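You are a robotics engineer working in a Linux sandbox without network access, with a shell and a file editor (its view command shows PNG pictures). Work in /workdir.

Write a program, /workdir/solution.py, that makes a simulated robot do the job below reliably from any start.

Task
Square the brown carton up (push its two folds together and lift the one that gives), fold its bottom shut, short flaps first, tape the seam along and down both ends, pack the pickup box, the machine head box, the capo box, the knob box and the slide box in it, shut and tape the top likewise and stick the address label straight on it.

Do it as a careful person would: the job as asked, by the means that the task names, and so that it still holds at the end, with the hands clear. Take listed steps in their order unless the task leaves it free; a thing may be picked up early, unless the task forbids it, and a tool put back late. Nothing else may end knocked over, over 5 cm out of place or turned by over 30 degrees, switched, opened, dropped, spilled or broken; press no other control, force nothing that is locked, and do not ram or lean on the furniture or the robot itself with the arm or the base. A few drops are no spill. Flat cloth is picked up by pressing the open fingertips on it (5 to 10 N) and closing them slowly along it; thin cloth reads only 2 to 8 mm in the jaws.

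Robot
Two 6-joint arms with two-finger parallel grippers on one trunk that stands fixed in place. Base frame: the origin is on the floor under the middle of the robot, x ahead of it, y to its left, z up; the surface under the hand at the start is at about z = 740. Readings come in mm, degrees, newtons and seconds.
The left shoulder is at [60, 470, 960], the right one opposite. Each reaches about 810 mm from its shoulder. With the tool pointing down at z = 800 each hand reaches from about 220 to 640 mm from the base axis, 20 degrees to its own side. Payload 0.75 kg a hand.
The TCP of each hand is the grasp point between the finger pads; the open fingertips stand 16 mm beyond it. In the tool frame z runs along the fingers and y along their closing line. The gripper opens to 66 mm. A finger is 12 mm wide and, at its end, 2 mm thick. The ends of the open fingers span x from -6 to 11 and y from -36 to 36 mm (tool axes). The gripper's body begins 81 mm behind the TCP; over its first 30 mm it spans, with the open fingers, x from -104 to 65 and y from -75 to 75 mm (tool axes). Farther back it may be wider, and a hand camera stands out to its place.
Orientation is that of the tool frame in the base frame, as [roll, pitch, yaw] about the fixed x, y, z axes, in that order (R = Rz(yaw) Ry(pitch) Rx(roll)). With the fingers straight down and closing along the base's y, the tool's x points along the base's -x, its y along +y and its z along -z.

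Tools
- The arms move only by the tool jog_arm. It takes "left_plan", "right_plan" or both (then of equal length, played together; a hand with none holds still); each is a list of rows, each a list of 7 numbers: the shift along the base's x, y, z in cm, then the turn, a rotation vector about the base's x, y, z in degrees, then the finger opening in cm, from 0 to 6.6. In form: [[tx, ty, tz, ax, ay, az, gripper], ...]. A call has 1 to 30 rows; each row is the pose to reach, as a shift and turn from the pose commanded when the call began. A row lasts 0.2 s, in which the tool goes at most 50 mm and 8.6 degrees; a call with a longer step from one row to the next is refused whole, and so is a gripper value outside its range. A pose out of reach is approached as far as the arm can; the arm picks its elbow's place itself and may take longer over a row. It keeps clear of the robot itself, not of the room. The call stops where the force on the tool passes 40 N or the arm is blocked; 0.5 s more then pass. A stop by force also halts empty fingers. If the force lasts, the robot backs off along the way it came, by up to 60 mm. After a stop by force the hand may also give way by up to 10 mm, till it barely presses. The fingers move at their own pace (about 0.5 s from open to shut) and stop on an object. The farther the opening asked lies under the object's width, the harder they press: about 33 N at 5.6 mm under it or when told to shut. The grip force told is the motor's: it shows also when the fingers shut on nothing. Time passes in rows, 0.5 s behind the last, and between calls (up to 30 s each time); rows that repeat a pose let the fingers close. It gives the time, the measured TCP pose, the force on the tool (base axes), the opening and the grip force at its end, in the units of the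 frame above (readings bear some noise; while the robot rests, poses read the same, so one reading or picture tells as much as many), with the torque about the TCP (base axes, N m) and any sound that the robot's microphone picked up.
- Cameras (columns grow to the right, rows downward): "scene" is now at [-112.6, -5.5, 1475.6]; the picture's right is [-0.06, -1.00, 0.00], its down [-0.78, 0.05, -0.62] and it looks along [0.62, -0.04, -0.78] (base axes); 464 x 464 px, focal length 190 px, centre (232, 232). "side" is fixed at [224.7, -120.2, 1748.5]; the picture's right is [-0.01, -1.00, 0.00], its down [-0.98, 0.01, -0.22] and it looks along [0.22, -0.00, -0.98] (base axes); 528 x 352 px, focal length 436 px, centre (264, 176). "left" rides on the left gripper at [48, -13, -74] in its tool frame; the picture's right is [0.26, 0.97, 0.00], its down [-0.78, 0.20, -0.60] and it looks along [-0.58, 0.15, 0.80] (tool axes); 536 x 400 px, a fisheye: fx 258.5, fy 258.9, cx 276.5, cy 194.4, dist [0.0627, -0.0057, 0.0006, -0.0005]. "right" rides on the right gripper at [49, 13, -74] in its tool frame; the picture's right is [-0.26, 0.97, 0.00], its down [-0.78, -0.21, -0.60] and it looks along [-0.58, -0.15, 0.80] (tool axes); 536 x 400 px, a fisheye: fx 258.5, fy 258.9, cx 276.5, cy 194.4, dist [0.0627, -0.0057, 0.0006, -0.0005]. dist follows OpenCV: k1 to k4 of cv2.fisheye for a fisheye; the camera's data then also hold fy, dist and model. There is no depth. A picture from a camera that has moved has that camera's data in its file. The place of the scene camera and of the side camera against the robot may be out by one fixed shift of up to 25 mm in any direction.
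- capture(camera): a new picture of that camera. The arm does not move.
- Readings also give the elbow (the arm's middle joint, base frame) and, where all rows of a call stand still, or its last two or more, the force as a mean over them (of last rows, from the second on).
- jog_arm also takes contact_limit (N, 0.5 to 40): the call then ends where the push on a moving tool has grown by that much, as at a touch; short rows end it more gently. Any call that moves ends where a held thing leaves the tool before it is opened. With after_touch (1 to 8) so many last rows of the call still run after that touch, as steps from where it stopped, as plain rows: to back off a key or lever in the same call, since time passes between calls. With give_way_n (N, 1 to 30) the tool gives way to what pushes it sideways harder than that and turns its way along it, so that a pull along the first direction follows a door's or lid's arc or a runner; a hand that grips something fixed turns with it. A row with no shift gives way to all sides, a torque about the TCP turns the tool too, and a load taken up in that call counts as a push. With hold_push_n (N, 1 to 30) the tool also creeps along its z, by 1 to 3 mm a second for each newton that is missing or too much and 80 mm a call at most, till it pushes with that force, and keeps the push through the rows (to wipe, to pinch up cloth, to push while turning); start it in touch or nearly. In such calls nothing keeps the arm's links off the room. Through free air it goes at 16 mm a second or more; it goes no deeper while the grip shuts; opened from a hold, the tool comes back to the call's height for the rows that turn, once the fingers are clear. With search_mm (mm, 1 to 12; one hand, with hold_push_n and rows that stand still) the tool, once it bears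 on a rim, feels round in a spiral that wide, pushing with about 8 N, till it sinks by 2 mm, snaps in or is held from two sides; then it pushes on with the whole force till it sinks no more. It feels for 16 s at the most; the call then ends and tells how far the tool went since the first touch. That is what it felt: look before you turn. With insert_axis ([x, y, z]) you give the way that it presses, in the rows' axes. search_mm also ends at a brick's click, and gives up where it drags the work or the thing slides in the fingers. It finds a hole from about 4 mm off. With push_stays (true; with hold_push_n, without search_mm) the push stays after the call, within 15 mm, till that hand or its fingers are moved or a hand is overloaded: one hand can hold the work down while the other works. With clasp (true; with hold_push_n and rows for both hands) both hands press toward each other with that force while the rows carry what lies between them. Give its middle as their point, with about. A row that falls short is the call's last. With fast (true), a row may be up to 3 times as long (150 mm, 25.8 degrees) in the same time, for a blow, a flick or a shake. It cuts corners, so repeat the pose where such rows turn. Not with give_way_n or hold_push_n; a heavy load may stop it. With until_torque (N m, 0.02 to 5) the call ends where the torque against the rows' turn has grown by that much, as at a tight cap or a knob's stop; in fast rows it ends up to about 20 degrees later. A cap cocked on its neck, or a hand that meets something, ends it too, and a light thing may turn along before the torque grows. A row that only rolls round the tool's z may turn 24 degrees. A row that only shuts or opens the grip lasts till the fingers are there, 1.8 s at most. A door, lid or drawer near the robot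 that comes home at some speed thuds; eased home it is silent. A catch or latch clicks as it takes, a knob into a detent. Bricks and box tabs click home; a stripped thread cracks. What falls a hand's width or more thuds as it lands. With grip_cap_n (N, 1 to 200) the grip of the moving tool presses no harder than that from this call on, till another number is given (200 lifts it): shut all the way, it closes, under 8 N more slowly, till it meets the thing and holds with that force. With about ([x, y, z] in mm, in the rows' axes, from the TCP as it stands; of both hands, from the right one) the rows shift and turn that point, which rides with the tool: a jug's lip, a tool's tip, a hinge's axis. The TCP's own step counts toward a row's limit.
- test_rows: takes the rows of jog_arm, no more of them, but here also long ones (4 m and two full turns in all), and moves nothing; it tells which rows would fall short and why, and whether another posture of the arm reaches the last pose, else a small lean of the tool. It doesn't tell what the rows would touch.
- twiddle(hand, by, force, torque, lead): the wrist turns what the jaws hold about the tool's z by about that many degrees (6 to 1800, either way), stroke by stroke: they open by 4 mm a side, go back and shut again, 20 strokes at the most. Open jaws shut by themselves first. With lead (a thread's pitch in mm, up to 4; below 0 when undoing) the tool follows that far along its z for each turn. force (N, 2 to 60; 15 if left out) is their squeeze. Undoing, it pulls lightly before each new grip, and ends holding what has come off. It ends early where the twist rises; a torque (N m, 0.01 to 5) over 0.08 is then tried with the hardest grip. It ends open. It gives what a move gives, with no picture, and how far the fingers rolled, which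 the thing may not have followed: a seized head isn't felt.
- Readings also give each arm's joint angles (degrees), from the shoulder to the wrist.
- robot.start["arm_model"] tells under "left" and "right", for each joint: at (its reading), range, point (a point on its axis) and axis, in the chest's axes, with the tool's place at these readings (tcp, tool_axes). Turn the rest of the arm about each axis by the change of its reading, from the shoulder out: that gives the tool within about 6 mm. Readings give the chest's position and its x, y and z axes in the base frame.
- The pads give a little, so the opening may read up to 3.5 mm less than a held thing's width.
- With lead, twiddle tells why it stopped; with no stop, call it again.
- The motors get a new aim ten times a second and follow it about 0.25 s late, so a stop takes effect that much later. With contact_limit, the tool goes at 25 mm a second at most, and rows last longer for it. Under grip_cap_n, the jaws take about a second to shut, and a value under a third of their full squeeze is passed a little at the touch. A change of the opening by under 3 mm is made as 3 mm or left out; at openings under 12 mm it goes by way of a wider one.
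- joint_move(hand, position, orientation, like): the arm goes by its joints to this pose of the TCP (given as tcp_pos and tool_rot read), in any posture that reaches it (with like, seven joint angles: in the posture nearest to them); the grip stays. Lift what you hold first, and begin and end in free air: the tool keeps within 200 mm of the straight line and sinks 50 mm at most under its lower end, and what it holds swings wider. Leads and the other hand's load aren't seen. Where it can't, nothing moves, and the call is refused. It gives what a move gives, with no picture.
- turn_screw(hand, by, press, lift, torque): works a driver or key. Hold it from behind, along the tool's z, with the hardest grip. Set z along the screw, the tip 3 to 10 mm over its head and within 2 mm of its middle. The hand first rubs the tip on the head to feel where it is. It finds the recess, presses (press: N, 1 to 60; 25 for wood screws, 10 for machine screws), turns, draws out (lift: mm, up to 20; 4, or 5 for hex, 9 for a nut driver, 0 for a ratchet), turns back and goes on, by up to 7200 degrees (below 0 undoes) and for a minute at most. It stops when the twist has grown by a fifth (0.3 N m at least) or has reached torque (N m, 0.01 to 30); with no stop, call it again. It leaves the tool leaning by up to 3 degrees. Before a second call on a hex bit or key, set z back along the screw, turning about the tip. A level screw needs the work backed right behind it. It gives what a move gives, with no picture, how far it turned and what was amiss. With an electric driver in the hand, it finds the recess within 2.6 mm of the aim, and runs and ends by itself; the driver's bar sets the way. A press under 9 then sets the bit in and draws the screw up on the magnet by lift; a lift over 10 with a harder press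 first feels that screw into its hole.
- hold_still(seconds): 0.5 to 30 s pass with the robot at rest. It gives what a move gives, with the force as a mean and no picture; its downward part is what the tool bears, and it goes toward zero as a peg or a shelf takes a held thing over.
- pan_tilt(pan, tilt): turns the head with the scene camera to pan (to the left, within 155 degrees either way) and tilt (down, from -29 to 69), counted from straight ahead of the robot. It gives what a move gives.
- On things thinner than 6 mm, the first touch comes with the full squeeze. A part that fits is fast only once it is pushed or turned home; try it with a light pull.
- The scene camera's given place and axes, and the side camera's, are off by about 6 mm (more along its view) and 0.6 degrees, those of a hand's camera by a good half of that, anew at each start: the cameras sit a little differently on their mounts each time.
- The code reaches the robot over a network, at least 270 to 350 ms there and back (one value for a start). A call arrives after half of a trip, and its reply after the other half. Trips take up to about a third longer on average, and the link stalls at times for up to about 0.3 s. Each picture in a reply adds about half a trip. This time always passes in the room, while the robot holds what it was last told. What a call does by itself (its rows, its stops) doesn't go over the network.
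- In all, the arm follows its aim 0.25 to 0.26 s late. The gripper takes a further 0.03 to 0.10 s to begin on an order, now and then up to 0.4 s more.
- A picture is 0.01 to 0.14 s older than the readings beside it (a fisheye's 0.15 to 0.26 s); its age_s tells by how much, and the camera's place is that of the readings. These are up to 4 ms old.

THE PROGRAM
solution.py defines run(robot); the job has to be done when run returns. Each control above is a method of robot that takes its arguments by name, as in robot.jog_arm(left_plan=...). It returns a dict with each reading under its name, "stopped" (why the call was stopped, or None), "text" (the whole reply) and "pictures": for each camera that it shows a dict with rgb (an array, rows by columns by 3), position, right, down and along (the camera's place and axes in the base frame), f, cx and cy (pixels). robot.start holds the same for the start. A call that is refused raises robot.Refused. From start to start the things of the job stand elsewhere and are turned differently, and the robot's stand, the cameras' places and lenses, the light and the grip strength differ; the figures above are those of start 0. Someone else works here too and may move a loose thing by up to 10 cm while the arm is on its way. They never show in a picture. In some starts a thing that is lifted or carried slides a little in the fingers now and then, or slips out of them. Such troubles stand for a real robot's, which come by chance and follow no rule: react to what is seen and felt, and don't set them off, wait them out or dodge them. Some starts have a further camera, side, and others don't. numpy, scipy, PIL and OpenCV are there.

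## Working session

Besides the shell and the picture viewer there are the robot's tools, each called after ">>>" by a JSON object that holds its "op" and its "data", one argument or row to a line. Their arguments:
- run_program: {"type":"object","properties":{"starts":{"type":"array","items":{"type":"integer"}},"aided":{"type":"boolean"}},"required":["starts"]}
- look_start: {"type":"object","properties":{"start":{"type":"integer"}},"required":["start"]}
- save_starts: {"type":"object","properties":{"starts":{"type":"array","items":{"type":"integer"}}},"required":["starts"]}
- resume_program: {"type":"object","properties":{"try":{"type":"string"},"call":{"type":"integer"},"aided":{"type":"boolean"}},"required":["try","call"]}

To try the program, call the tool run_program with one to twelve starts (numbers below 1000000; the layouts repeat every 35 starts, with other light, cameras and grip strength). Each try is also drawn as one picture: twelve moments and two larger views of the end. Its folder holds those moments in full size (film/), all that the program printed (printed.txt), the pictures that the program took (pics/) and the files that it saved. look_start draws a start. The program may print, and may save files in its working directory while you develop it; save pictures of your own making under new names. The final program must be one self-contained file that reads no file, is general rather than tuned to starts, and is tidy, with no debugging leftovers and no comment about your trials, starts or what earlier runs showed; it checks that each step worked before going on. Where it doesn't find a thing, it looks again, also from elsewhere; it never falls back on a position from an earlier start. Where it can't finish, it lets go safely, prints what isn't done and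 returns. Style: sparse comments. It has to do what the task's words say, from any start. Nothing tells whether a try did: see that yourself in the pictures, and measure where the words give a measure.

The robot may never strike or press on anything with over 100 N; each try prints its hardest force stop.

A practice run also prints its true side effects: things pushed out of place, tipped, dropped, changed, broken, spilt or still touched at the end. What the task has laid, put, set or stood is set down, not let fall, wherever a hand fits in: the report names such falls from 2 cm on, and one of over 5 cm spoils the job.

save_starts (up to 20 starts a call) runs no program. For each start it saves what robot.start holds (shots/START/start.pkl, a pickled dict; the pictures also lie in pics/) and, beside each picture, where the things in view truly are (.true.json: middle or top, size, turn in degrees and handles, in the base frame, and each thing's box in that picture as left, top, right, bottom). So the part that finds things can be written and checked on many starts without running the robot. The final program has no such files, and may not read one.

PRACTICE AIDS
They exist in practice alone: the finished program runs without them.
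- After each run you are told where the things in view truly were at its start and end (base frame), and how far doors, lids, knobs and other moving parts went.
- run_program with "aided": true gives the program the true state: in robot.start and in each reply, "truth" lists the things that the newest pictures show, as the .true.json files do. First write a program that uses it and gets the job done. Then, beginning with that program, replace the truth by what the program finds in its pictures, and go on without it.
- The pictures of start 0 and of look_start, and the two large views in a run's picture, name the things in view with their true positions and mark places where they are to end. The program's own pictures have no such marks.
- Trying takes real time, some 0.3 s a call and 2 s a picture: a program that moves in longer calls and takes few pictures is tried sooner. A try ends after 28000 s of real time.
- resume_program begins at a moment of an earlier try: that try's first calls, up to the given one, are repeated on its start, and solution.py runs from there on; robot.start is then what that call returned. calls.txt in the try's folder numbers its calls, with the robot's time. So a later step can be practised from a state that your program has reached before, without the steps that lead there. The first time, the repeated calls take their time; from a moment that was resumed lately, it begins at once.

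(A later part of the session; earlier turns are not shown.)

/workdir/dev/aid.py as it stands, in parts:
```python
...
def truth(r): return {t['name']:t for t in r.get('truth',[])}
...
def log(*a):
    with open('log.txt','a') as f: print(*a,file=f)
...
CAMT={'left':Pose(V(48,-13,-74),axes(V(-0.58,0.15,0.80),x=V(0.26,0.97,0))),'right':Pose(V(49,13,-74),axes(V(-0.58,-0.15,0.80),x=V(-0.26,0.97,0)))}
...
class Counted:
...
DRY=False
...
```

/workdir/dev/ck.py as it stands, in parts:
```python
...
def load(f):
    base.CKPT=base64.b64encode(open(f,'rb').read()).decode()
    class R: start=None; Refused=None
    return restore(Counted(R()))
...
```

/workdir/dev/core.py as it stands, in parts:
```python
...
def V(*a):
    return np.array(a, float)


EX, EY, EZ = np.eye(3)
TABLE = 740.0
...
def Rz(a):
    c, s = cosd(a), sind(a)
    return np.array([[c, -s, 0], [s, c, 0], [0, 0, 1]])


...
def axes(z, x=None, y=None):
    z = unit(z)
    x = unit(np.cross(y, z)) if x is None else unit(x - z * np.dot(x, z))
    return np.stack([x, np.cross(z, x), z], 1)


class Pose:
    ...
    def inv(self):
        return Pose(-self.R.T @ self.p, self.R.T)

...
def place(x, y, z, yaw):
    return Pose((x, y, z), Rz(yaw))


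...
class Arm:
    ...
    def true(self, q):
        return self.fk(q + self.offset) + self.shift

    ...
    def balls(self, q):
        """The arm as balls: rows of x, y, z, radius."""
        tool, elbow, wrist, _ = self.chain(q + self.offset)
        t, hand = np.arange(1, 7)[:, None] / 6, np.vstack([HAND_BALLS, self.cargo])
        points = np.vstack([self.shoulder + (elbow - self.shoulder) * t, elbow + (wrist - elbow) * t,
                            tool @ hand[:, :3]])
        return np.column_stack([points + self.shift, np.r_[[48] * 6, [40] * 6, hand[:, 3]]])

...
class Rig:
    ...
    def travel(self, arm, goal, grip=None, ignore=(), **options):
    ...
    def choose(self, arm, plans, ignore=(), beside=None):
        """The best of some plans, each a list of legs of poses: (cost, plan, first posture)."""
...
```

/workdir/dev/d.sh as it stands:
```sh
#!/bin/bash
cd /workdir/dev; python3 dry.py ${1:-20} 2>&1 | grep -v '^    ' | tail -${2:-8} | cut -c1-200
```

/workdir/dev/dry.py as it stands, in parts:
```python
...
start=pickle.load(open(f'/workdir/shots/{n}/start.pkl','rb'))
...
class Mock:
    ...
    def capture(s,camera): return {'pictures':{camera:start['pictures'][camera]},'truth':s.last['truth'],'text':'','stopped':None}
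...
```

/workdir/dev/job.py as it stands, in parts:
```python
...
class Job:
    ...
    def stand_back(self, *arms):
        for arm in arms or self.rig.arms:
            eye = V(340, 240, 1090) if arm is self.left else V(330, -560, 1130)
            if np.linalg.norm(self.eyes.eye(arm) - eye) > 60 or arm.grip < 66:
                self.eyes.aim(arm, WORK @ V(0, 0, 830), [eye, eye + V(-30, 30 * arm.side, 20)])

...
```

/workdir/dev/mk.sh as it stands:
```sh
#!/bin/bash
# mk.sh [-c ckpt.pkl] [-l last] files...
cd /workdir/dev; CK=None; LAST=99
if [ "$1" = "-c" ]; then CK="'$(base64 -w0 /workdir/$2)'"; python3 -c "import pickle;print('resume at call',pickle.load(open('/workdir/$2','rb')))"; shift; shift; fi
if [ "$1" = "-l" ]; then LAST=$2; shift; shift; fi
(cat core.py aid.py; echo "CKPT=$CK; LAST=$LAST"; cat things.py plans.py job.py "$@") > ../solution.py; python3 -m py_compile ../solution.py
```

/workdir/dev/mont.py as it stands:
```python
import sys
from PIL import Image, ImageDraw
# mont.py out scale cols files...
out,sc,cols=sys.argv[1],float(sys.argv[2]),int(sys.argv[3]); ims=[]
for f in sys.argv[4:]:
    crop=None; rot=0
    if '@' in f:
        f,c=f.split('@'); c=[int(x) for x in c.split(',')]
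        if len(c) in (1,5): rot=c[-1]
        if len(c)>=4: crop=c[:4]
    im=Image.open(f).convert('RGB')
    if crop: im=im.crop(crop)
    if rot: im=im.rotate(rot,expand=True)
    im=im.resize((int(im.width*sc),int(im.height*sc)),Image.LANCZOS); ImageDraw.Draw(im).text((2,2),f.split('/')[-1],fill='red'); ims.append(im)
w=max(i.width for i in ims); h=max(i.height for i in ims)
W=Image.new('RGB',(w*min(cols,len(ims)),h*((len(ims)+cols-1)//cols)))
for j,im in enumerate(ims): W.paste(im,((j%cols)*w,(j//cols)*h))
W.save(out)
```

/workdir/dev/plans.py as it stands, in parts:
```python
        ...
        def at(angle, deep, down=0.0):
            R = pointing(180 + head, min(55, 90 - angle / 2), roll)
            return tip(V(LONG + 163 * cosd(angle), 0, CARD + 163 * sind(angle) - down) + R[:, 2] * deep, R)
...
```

View /workdir/v/a.png

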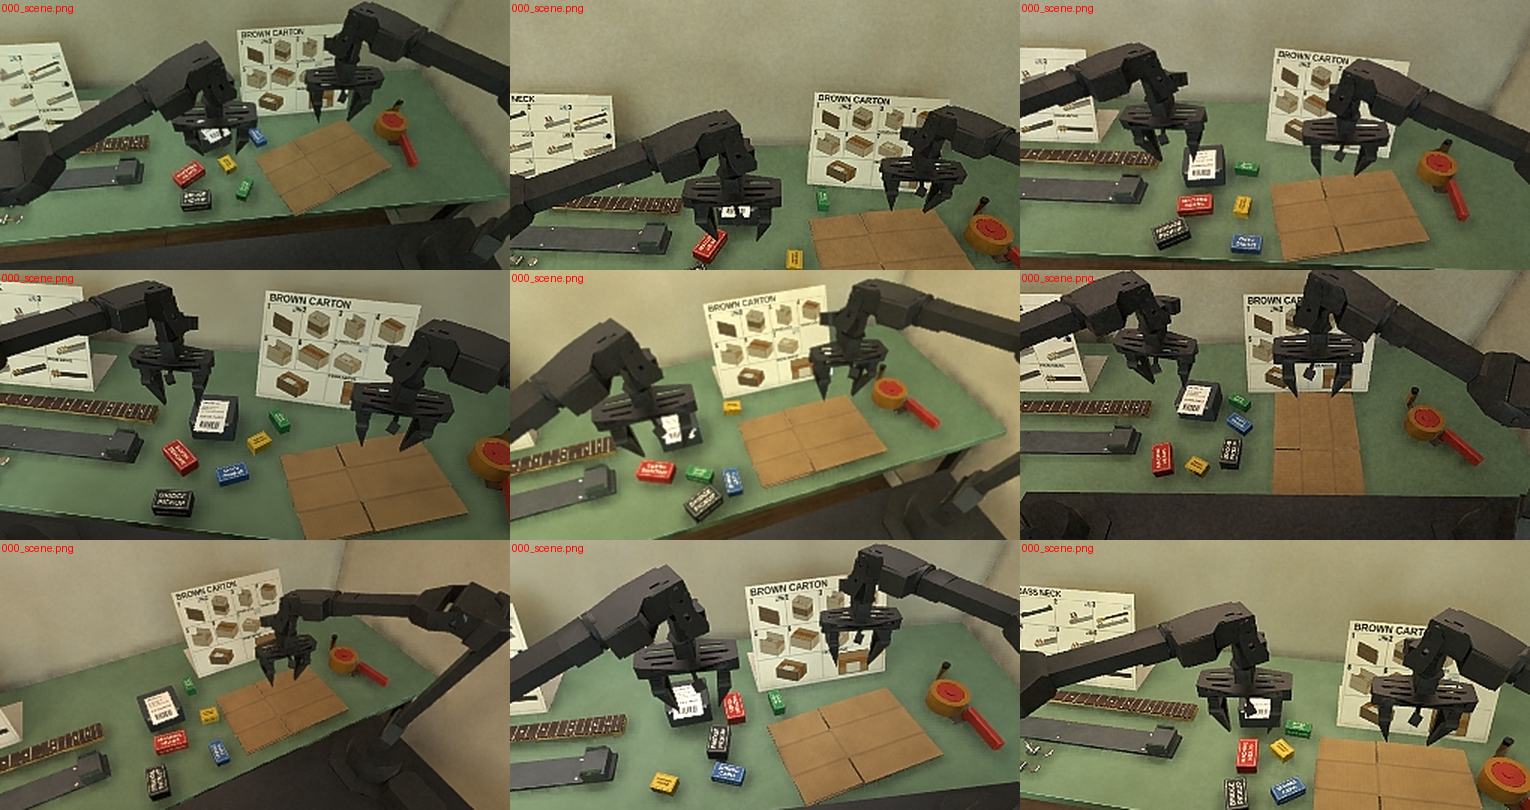

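```bash
cd /workdir; python3 dev/mont.py v/a.png 0.95 3 $(for n in 8 17 26; do echo shots/$n/pics/000_side.png shots/$n/pics/000_left.png shots/$n/pics/000_right.png; done); python3 - <<'E'
import pickle,numpy as np
for n in range(0,35,3):
    s=pickle.load(open(f'/workdir/shots/{n}/start.pkl','rb')); p=s['pictures']
    print(n,[(k,p[k]['rgb'].shape[:2],round(p[k]['f']),np.round(p[k]['position']).astype(int).tolist()) for k in ('scene','side')],round(p['left']['f']),p['left']['rgb'].shape[:2],s['head pan, tilt'])
print(s['pictures']['left'].keys())
E
```

```text
0 [('scene', (464, 464), 190, [-113, -6, 1476]), ('side', (352, 528), 436, [225, -120, 1748])] 258 (400, 536) [-3.4, 51.7]
3 [('scene', (464, 464), 173, [-114, -31, 1480]), ('side', (352, 528), 484, [39, -212, 2052])] 258 (400, 536) [-18.3, 49.4]
6 [('scene', (464, 464), 175, [-122, -8, 1466]), ('side', (352, 528), 385, [180, 202, 1918])] 258 (400, 536) [-5.5, 57.5]
9 [('scene', (464, 464), 219, [-108, -23, 1485]), ('side', (352, 528), 362, [287, -116, 1781])] 258 (400, 536) [-13.0, 46.3]
12 [('scene', (464, 464), 226, [-114, 13, 1475]), ('side', (352, 528), 319, [190, 122, 1722])] 258 (400, 536) [7.8, 52.1]
15 [('scene', (464, 464), 202, [-112, 4, 1477]), ('side', (352, 528), 320, [275, 21, 1737])] 258 (400, 536) [2.5, 50.9]
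18 [('scene', (464, 464), 199, [-118, -16, 1471]), ('side', (352, 528), 388, [228, -275, 1771])] 258 (400, 536) [-10.2, 54.5]
21 [('scene', (464, 464), 198, [-114, -2, 1474]), ('side', (352, 528), 345, [261, -14, 1766])] 258 (400, 536) [-1.4, 52.9]
24 [('scene', (464, 464), 194, [-121, 1, 1467]), ('side', (352, 528), 484, [-63, -154, 2035])] 258 (400, 536) [0.9, 57.3]
27 [('scene', (464, 464), 225, [-120, 2, 1467]), ('side', (352, 528), 424, [622, 17, 1743])] 258 (400, 536) [1.2, 57.0]
30 [('scene', (464, 464), 233, [-113, -7, 1475]), ('side', (352, 528), 320, [172, -32, 1746])] 258 (400, 536) [-4.5, 51.9]
33 [('scene', (464, 464), 234, [-106, 18, 1487]), ('side', (352, 528), 350, [669, -211, 1691])] 258 (400, 536) [10.3, 45.2]
dict_keys(['position', 'right', 'down', 'along', 'f', 'cx', 'cy', 'fy', 'dist', 'model', 'age_s', 'rgb'])
```

View /workdir/v/a.png

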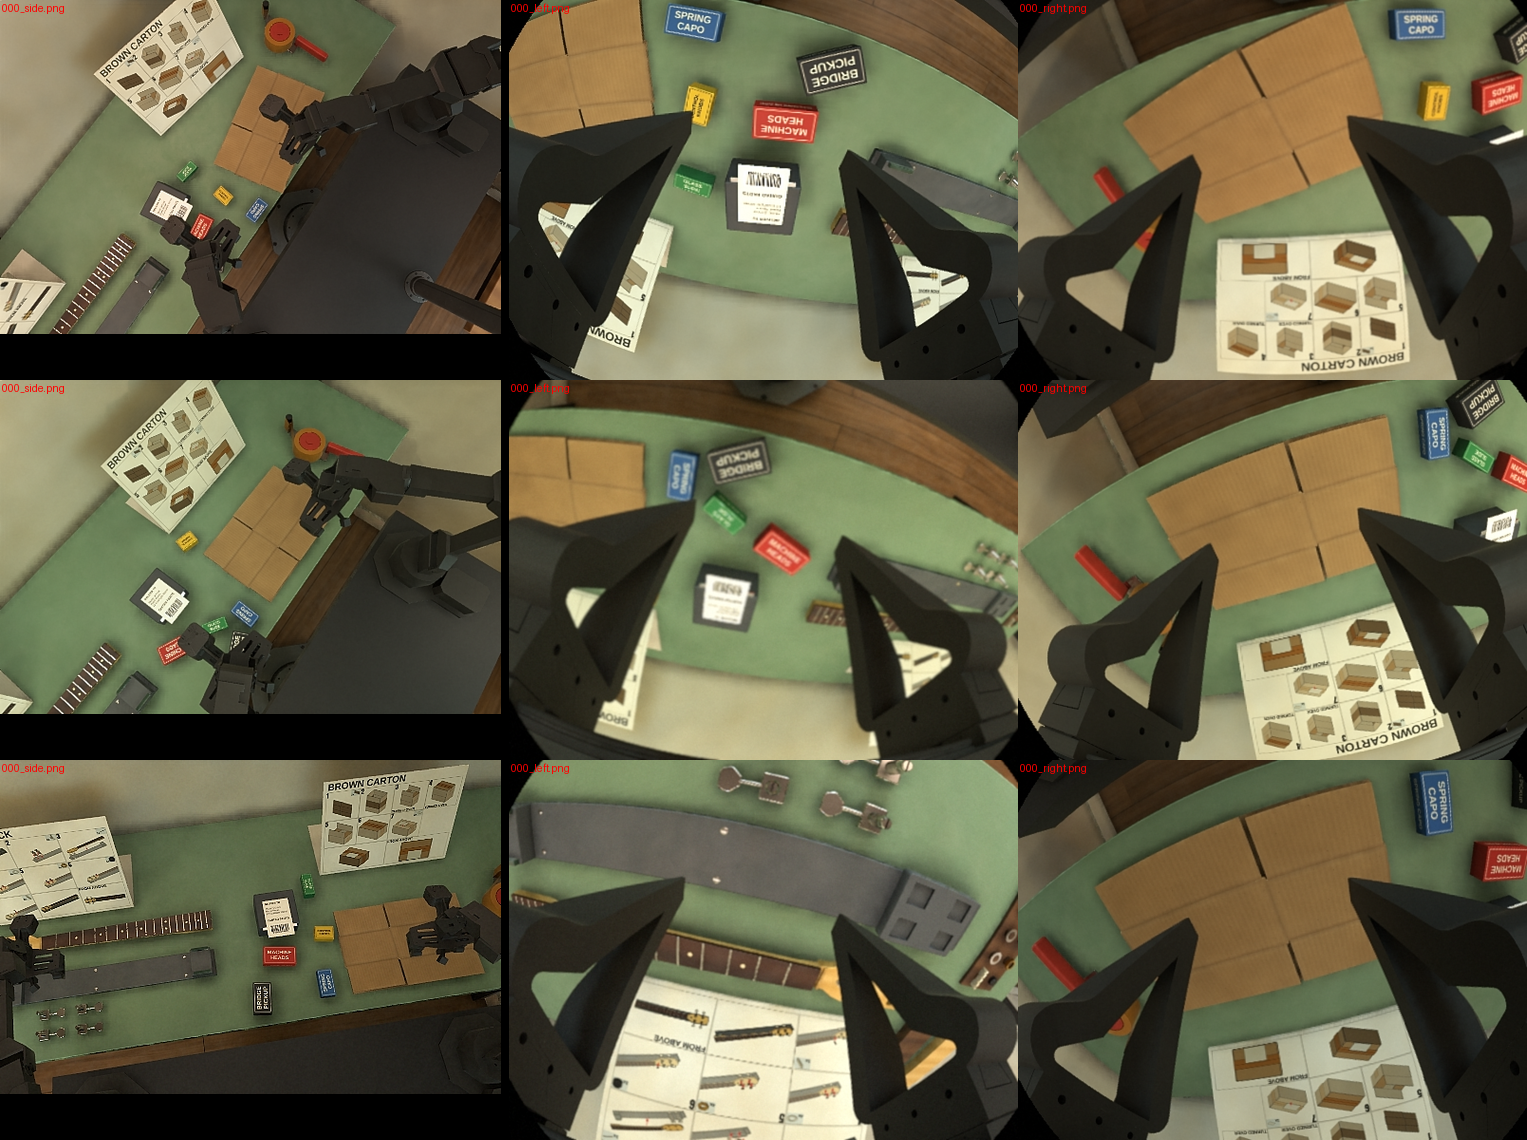

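```bash
cd /workdir/dev; cat > col.py <<'E'
import json,glob,cv2,numpy as np
from PIL import Image
def table_colour(rgb):
    f=rgb[::2,::2].reshape(-1,3).astype(float)+4
    a,b=np.log(f[:,0]/f[:,1]),np.log(f[:,2]/f[:,1])
    m=(a<-0.12)&(a>-0.6)&(b<-0.08)&(b>-0.7)&(f[:,1]>55)
    return np.median(f[m],0),m.mean()
def feats(rgb):
    g,_=table_colour(rgb); f=(cv2.GaussianBlur(rgb.astype(np.float32),(0,0),0.7)+4)/g
    s=f.sum(2); return np.dstack([(f[...,0]-f[...,1])/s,(f[...,0]+f[...,1]-2*f[...,2])/s/1.732,np.log(s/3)])
if __name__=='__main__':
    H=np.zeros((500,500)); C=np.zeros((500,500,3)); H2=H.copy(); C2=C.copy(); G=[]; M={}
    for f in sorted(glob.glob('/workdir/shots/*/pics/*.png')):
        rgb=np.array(Image.open(f).convert('RGB')); g,fr=table_colour(rgb); G.append([*g,fr]); F=feats(rgb)
        ok=F[...,2]>-0.8
        i=np.clip(((F[...,0][ok]+0.45)*400).astype(int),0,499); j=np.clip(((0.75-F[...,1][ok])*400).astype(int),0,499)
        np.add.at(H,(j,i),1); np.add.at(C,(j,i),rgb[ok])
        i=np.clip(((F[...,0]+0.45)*400).astype(int),0,499).ravel(); j=np.clip(((1.2-F[...,2])*150).astype(int),0,499).ravel()
        np.add.at(H2,(j,i),1); np.add.at(C2,(j,i),rgb.reshape(-1,3))
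        d=json.load(open(f.replace('.png','.true.json'))); d=d if isinstance(d,list) else d['things']
        for t in d:
            if t['name'].endswith(' box') or t['name'] in('address label','brown carton left wall','brown carton back wall','label feeder'):
                l,tp,r,b=[int(x) for x in t['box']]; w,h=r-l,b-tp; P=F[tp+h//3:b-h//3+1,l+w//3:r-w//3+1].reshape(-1,3)
                if len(P)>4:
                    P=P[np.argsort(P[:,2])]; P=P[len(P)//2:] if 'address' in t['name'] else P[:len(P)//2+1]
                    M.setdefault(t['name'],[]).append(np.median(P,0))
    np.set_printoptions(precision=2,suppress=True); G=np.array(G)
    print(np.percentile(np.c_[G,G[:,0]/G[:,1],G[:,2]/G[:,1]],[0,5,50,95,100],axis=0))
    for k,v in M.items(): print(k,len(v),*np.percentile(v,[20,50,80],axis=0).T)
    out=[]
    for h,c in ((H,C),(H2,C2)):
        col=c/np.maximum(h,1)[...,None]; col=col/np.maximum(col.max(2,keepdims=True),1)*255; im=(col*np.clip(np.log1p(h)/8,0,1)[...,None]).astype(np.uint8)
        im[:,20::40]//=2; im[:,180]=120; out.append(im)
    out[0][20::40]//=2; out[0][300]=120; out[1][30::75]=60; out[1][180]=120
    Image.fromarray(np.hstack(out)).resize((1400,700)).save('/workdir/v/a.png')
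E
python3 col.py
```

```text
Traceback (most recent call last):
  File "/workdir/dev/col.py", line 23, in <module>
    l,tp,r,b=[int(x) for x in t['box']]; w,h=r-l,b-tp; P=F[tp+h//3:b-h//3+1,l+w//3:r-w//3+1].reshape(-1,3)
                              ~^^^^^^^
KeyError: 'box'
```

View /workdir/v/a.png

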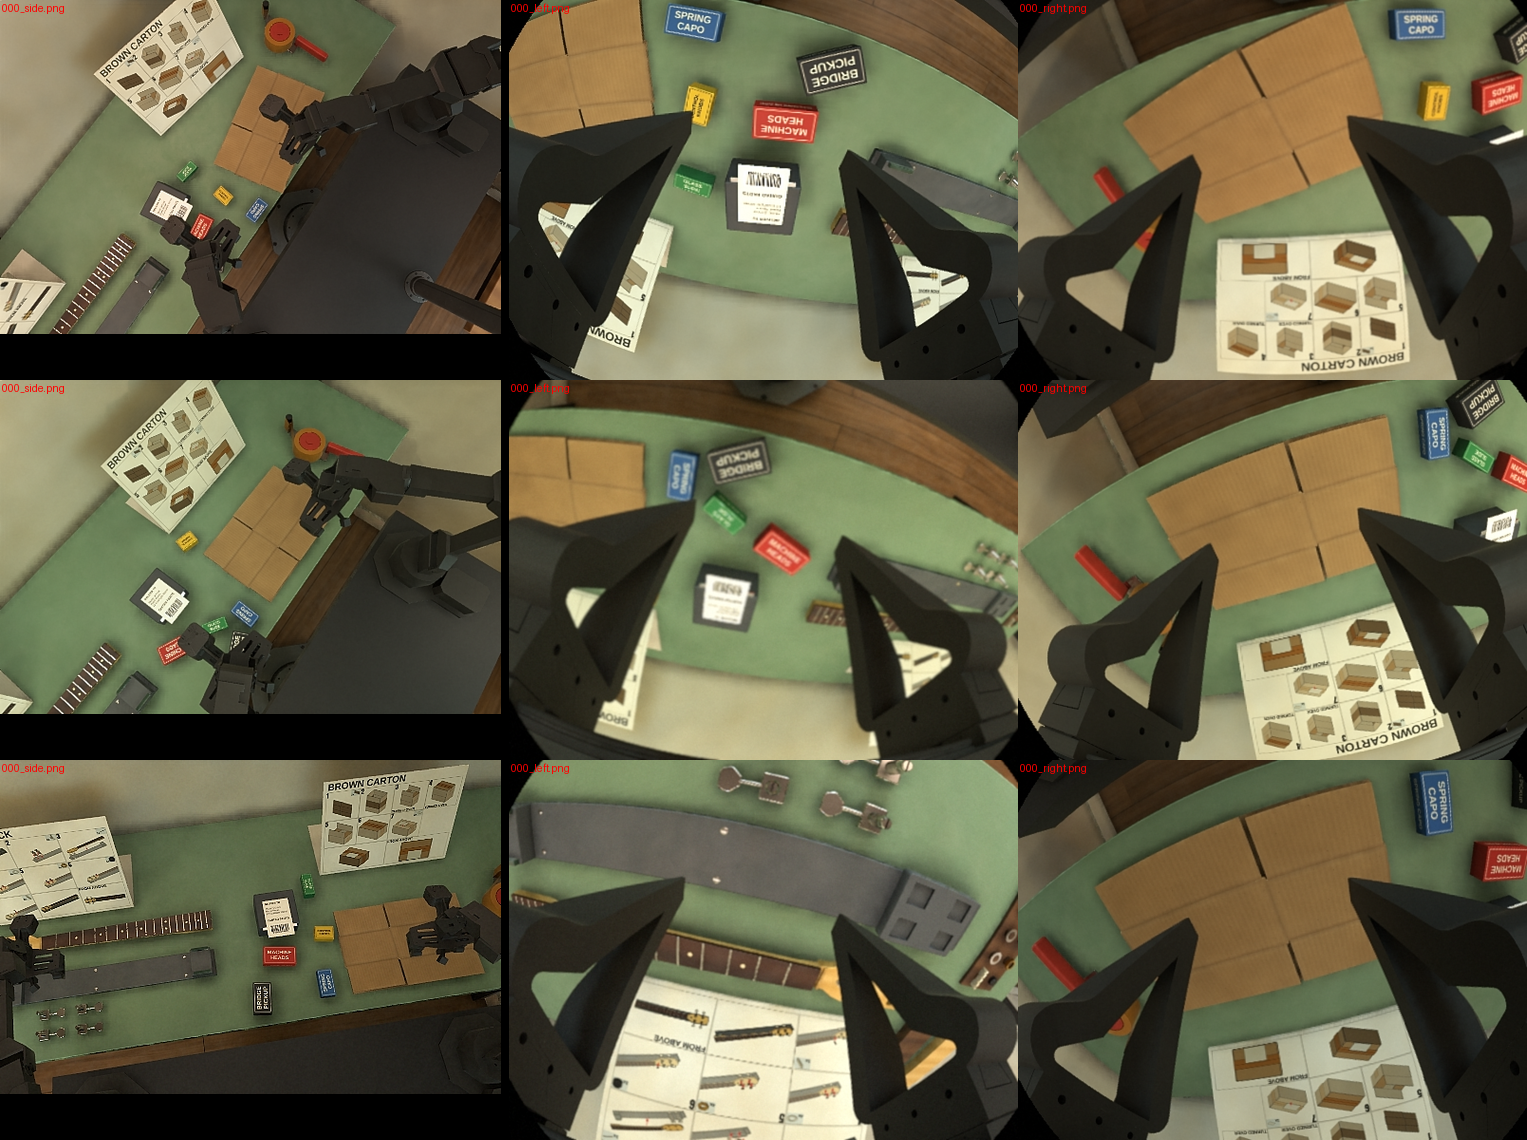

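```bash
cd /workdir/dev; python3 -c "
import json;d=json.load(open('/workdir/shots/3/pics/000_side.true.json'));d=d if isinstance(d,list) else d['things']
for t in d:
    if t['name'] in('capo box','carton leaflet','red tape gun'): print(t)"; K=$(python3 -c "
import json;d=json.load(open('/workdir/shots/3/pics/000_side.true.json'));d=d if isinstance(d,list) else d['things']
print([k for k,v in d[0].items() if isinstance(v,list) and len(v)==4][0])"); sed -i "s/t\['box'\]/t['$K']/" col.py; python3 col.py
```

```text
{'name': 'capo box', 'centre': [350.0, -109.0, 753.0], 'size': [78.0, 42.0, 26.0], 'yaw': -120.0, 'tilt': 0, 'foot_top_z': [740.0, 766.0], 'box': [213, 209, 245, 239]}Traceback (most recent call last):
  File "<string>", line 3, in <module>
    print([k for k,v in d[0].items() if isinstance(v,list) and len(v)==4][0])
          ~~~~~~~~~~~~~~~~~~~~~~~~~~~~~~~~~~~~~~~~~~~~~~~~~~~~~~~~~~~~~~~^^^
IndexError: list index out of range
Traceback (most recent call last):
  File "/workdir/dev/col.py", line 23, in <module>
    l,tp,r,b=[int(x) for x in t['']]; w,h=r-l,b-tp; P=F[tp+h//3:b-h//3+1,l+w//3:r-w//3+1].reshape(-1,3)
                              ~^^^^
KeyError: ''
```

```bash
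cd /workdir/dev; sed -i "s/t\[''\]/t.get('box',[0,0,0,0])/" col.py; python3 col.py
```

```text
[[ 78.5   89.5   63.     0.     0.69   0.58]
 [ 82.95  98.    70.     0.01   0.83   0.67]
 [110.   128.5   90.     0.12   0.87   0.71]
 [140.05 160.15 118.05   0.32   0.88   0.75]
 [161.   187.   139.     0.36   0.89   0.81]]
pickup box 115 [0.06 0.06 0.07] [-0.05 -0.03 -0.01] [-0.56 -0.34 -0.22]
machine head box 132 [0.3  0.34 0.4 ] [0.14 0.17 0.21] [-0.11  0.01  0.12]
capo box 126 [-0.03 -0.02  0.  ] [-0.26 -0.22 -0.19] [-0.01  0.09  0.2 ]
knob box 122 [0.13 0.16 0.17] [0.28 0.31 0.34] [-0.01  0.1   0.19]
slide box 110 [-0.17 -0.11 -0.07] [0.01 0.01 0.02] [-0.62 -0.14 -0.01]
address label 123 [0.04 0.05 0.06] [-0.1  -0.07 -0.05] [0.68 0.77 0.87]
brown carton back wall 123 [0.14 0.15 0.16] [0.14 0.14 0.15] [-0.06  0.01  0.12]
brown carton left wall 135 [0.14 0.15 0.16] [0.13 0.14 0.14] [0.04 0.13 0.21]
label feeder 68 [0.05 0.06 0.06] [-0.07 -0.05 -0.03] [-0.65  0.54  0.69]
```

View /workdir/v/a.png

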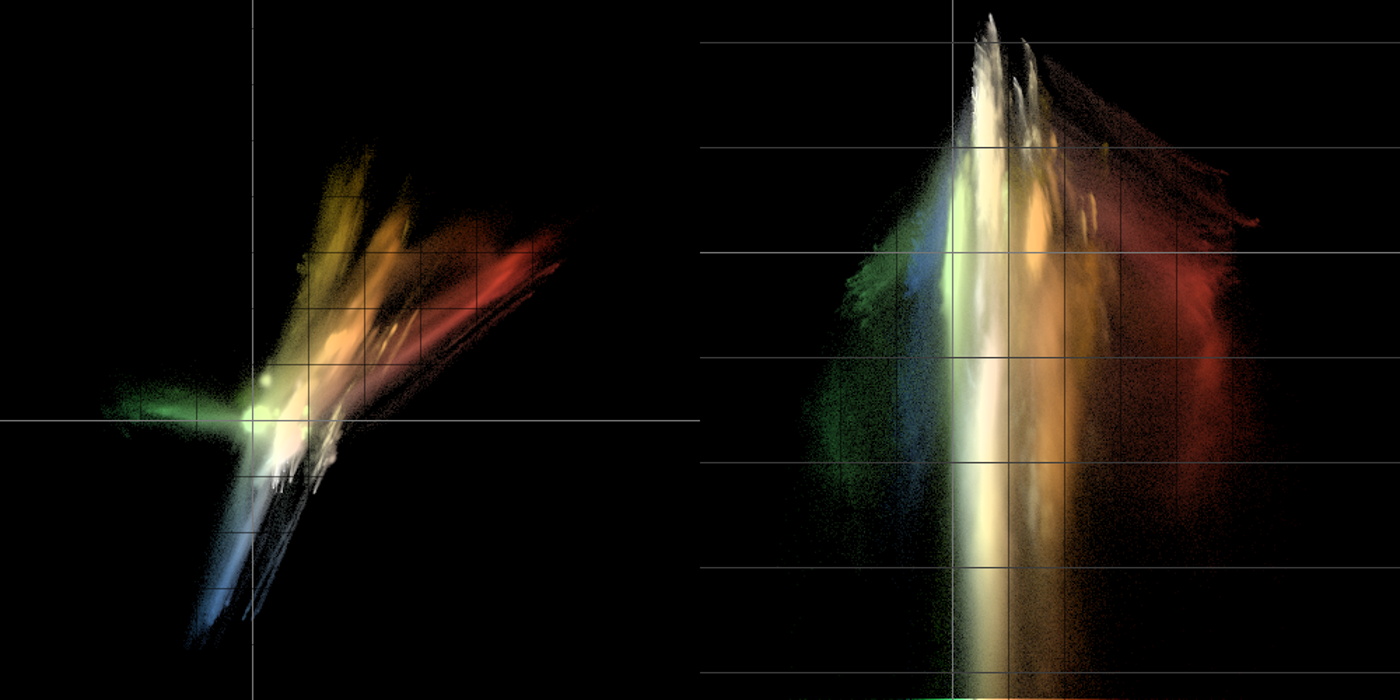

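```bash
cd /workdir/dev; cat dry.py | head -70; cat p.sh; cat > t6.py <<'E'
def run(robot):
    robot=Counted(robot); job=Job(robot); rig=job.rig; eyes=job.eyes; shots=[]
    rig.room['unknown']=(Pose((500,0,760)),(600,2000,200)); rig.room['unknown back']=(Pose((850,0,870)),(440,2000,280))
    def shoot(name):
        r=robot.capture(camera=name); shots.append((name,r['pictures'][name],[a.q_now for a in rig.arms],[a.width for a in rig.arms],r.get('truth')))
    T=truth(robot.start); t=T['brown carton inside']; middle=place(*t['top'][:2],TABLE,t['yaw'])@V(82,44,0)
    job.stand_back()
    if not DRY:
        for n in ('scene','side','left','right'): shoot(n)
    for arm in rig.arms:
        dice=np.random.default_rng(1); k=0
        low,high,other=((V(200,-40,990),V(500,380,1130),V(470,170,TABLE)) if arm.side>0 else (V(200,-620,990),V(520,-60,1130),V(520,-560,TABLE)))
        for _ in range(200):
            share=(0.1,0.5,0.9)[k%3]; target=middle+(other-middle)*share
            if arm.side<0 and k%3==1: target=(middle+V(450,100,TABLE))/2
            eye=dice.uniform(low,high)
            if np.linalg.norm(eye-target)>480: continue
            sight=Pose(CAMT[arm.name].p,axes(V(-0.3,0.08*arm.side,0.95),x=EX))
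            plan=[[Pose(eye,axes(target-eye,x=-EZ)@Rz(k*100+dice.uniform(-30,30)))@sight.inv()]]
            o=rig.other(arm); cost,plan,q=rig.choose(arm,[plan],(),o.balls(o.q))
            if cost>8: continue
            rig.travel(arm,q,66); log(arm.name,k,eye,q,rig.reply['clock'])
            if not DRY: shoot(arm.name)
            k+=1
            if k==9: break
        job.stand_back(arm)
    if not DRY:
        for n in ('scene','side'): shoot(n)
    pickle.dump(({k:v for k,v in robot.start.items()},shots),open('survey.pkl','wb'))
E
./mk.sh stub.py t6.py; ./d.sh 26; grep -v begin /tmp/dry/log.txt
```

```text
# dry run of solution.py against a kinematic mock: dry.py [start] 
import sys,os,pickle,json,runpy,numpy as np
from scipy.spatial.transform import Rotation
n=int(sys.argv[1]) if len(sys.argv)>1 else 20
os.makedirs('/tmp/dry',exist_ok=True); os.chdir('/tmp/dry')
if os.path.exists('log.txt'): os.remove('log.txt')
M=runpy.run_path('/workdir/solution.py'); G=M['run'].__globals__
G['DRY']=True
start=pickle.load(open(f'/workdir/shots/{n}/start.pkl','rb'))
T={}
for c in start['pictures']:
    for t in json.load(open(f'/workdir/shots/{n}/pics/000_{c}.true.json'))['things']: T[t['name']]=t
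start['truth']=list(T.values())
class Refused(Exception): pass
class Mock:
    Refused=Refused
    def __init__(s):
        s.start=start; s.last=dict(start); s.arms={h:G['Arm'](h,start) for h in ('left','right')}
        if G.get('CKPT'):
            o=G['restore'](G['Counted'](s)); rig=getattr(o,'rig',o); s.arms={a.name:a for a in rig.arms}; s.last=dict(rig.reply); s.start=s.last
        for a in s.arms.values(): a.cargo=np.zeros((0,4)); a.offset=np.zeros(6); a.shift=np.zeros(3)
    def out(s):
        r=dict(s.last); r['stopped']=None; r['text']=''; r['pictures']={}; return r
    def set(s,a,pose,near):
        q=a.ik(pose,near)
        if q is None: q=near
        a.way=np.clip(a.way+(q-a.__dict__.get('qc',q))/0.15,-1,1); a.qc=q
        a.sent=pose; a.q=q; q=q-a.lead(q,a.way); p=a.fk(q)
        s.last[a.name+'_joint angles']=np.insert(q,2,0).tolist(); s.last[a.name+'_tcp_pos']=p.p.tolist(); s.last[a.name+'_tool_rot']=Rotation.from_matrix(p.R).as_euler('xyz',degrees=True).tolist()
    def jog_arm(s,left_plan=None,right_plan=None,**kw):
        for h,plan in (('left',left_plan),('right',right_plan)):
            if plan is None: continue
            a=s.arms[h]; base=a.sent; prev=base; s.last['clock']+=0.2*len(plan)
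            for r in plan:
                pose=G['Pose'](base.p+np.array(r[:3])*10,G['turn'](r[3:6])@base.R); d,an=prev.gap(pose)
                if (d>50 or an>8.6) and not kw.get('fast'): raise Refused(f'{h} step {d:.0f} {an:.1f}')
                prev=pose; s.set(a,pose,a.q)
            c=G['clearance'](*[b.balls(b.q) for b in s.arms.values()])
            if c<15: print('arms close',round(c),h,a.fk(a.q).p)
            s.last[h+'_gripper_width']=plan[-1][6]*10 or G.get('HELD',0)
        s.last['clock']+=0.9
        return s.out()
    def joint_move(s,hand,position,orientation,like=None):
        a=s.arms[hand]; s.set(a,G['Pose'](position,Rotation.from_euler('xyz',orientation,degrees=True).as_matrix()),np.array(like)[[0,1,3,4,5,6]] if like else a.q); return s.out()
    def hold_still(s,seconds): return s.out()
    def pan_tilt(s,**k): return s.out()
    def capture(s,camera): return {'pictures':{camera:start['pictures'][camera]},'truth':s.last['truth'],'text':'','stopped':None}
m=Mock(); M['run'](m); print('dry ok, clock',round(m.last['clock']))
#!/bin/bash
# print the newest run's log.txt
d=$(ls -d /workdir/runs/* | tail -1); echo $d; cut -c1-${2:-230} $d/log.txt | ${1:-cat}
dry ok, clock 121
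left 0 [ 343.1   13.6 1021.2] [ 55.   33.4  61.6  20.9  55.1 -36.1] 11.100000000000001
left 1 [ 432.2  182.3 1075.6] [  40.4    7.9   94.3   16.8   46.  -122.1] 14.400000000000002
left 2 [ 256.   243.4 1069.9] [ 67.4 -23.2 144.4 -71.1  34.4 -88.6] 17.900000000000002
left 3 [ 240.2  -20.7 1014.5] [60.  22.1 96.8 73.1 20.9  6. ] 27.099999999999998
left 4 [ 361.1  149.4 1124. ] [ 54.3   7.2  84.8  -6.2  60.4 -79.8] 33.4
left 5 [ 439.   242.1 1108.3] [  22.6   -1.   106.5 -148.7  -50.   -55.8] 38.699999999999996
left 6 [249.1 -30.  999.2] [ 59.9  25.4  98.5 100.1  20.1  -8.6] 49.29999999999999
left 7 [ 365.1  194.1 1059.9] [ 33.8  14.   87.   32.5  67.  -32.1] 53.19999999999999
left 8 [ 372.7  366.  1054.1] [  19.6  -20.5  134.8 -147.7  -29.9   13.4] 59.499999999999986
right 0 [ 299.8 -382.9 1105.9] [ 11.5 -13.9 110.2   2.   80.7  26. ] 68.1
right 1 [ 372.2 -435.4 1100.4] [-9.2  6.9 98.9 41.4 94.2 -9.4] 70.6
right 2 [ 345.1 -544.9 1046.4] [-16.4 -27.8 148.8  24.5  15.  146.9] 80.00000000000001
right 3 [ 283.9 -199.8 1029.3] [ 50.7  14.2  93.1 -22.3  95.8  56.7] 90.60000000000002
right 4 [ 448.5 -276.7 1118.4] [ 29.7  26.9  55.3   4.8 104.9 -56.6] 94.90000000000003
right 5 [ 369.1 -362.8  998.7] [ 43.2   7.  133.1 -69.   66.9 -71.4] 99.40000000000003
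right 6 [ 363.  -333.9 1095.4] [ 36.7   9.7  92.9 -25.4  95.6 -41.3] 103.10000000000004
right 7 [ 462.3 -237.4 1100.2] [  37.5   16.6   75.4   -4.8   82.2 -110.9] 106.40000000000005
right 8 [ 456.8 -512.9 1001.4] [-14.1   0.5 123.   17.   32.3 105.4] 117.20000000000006
```

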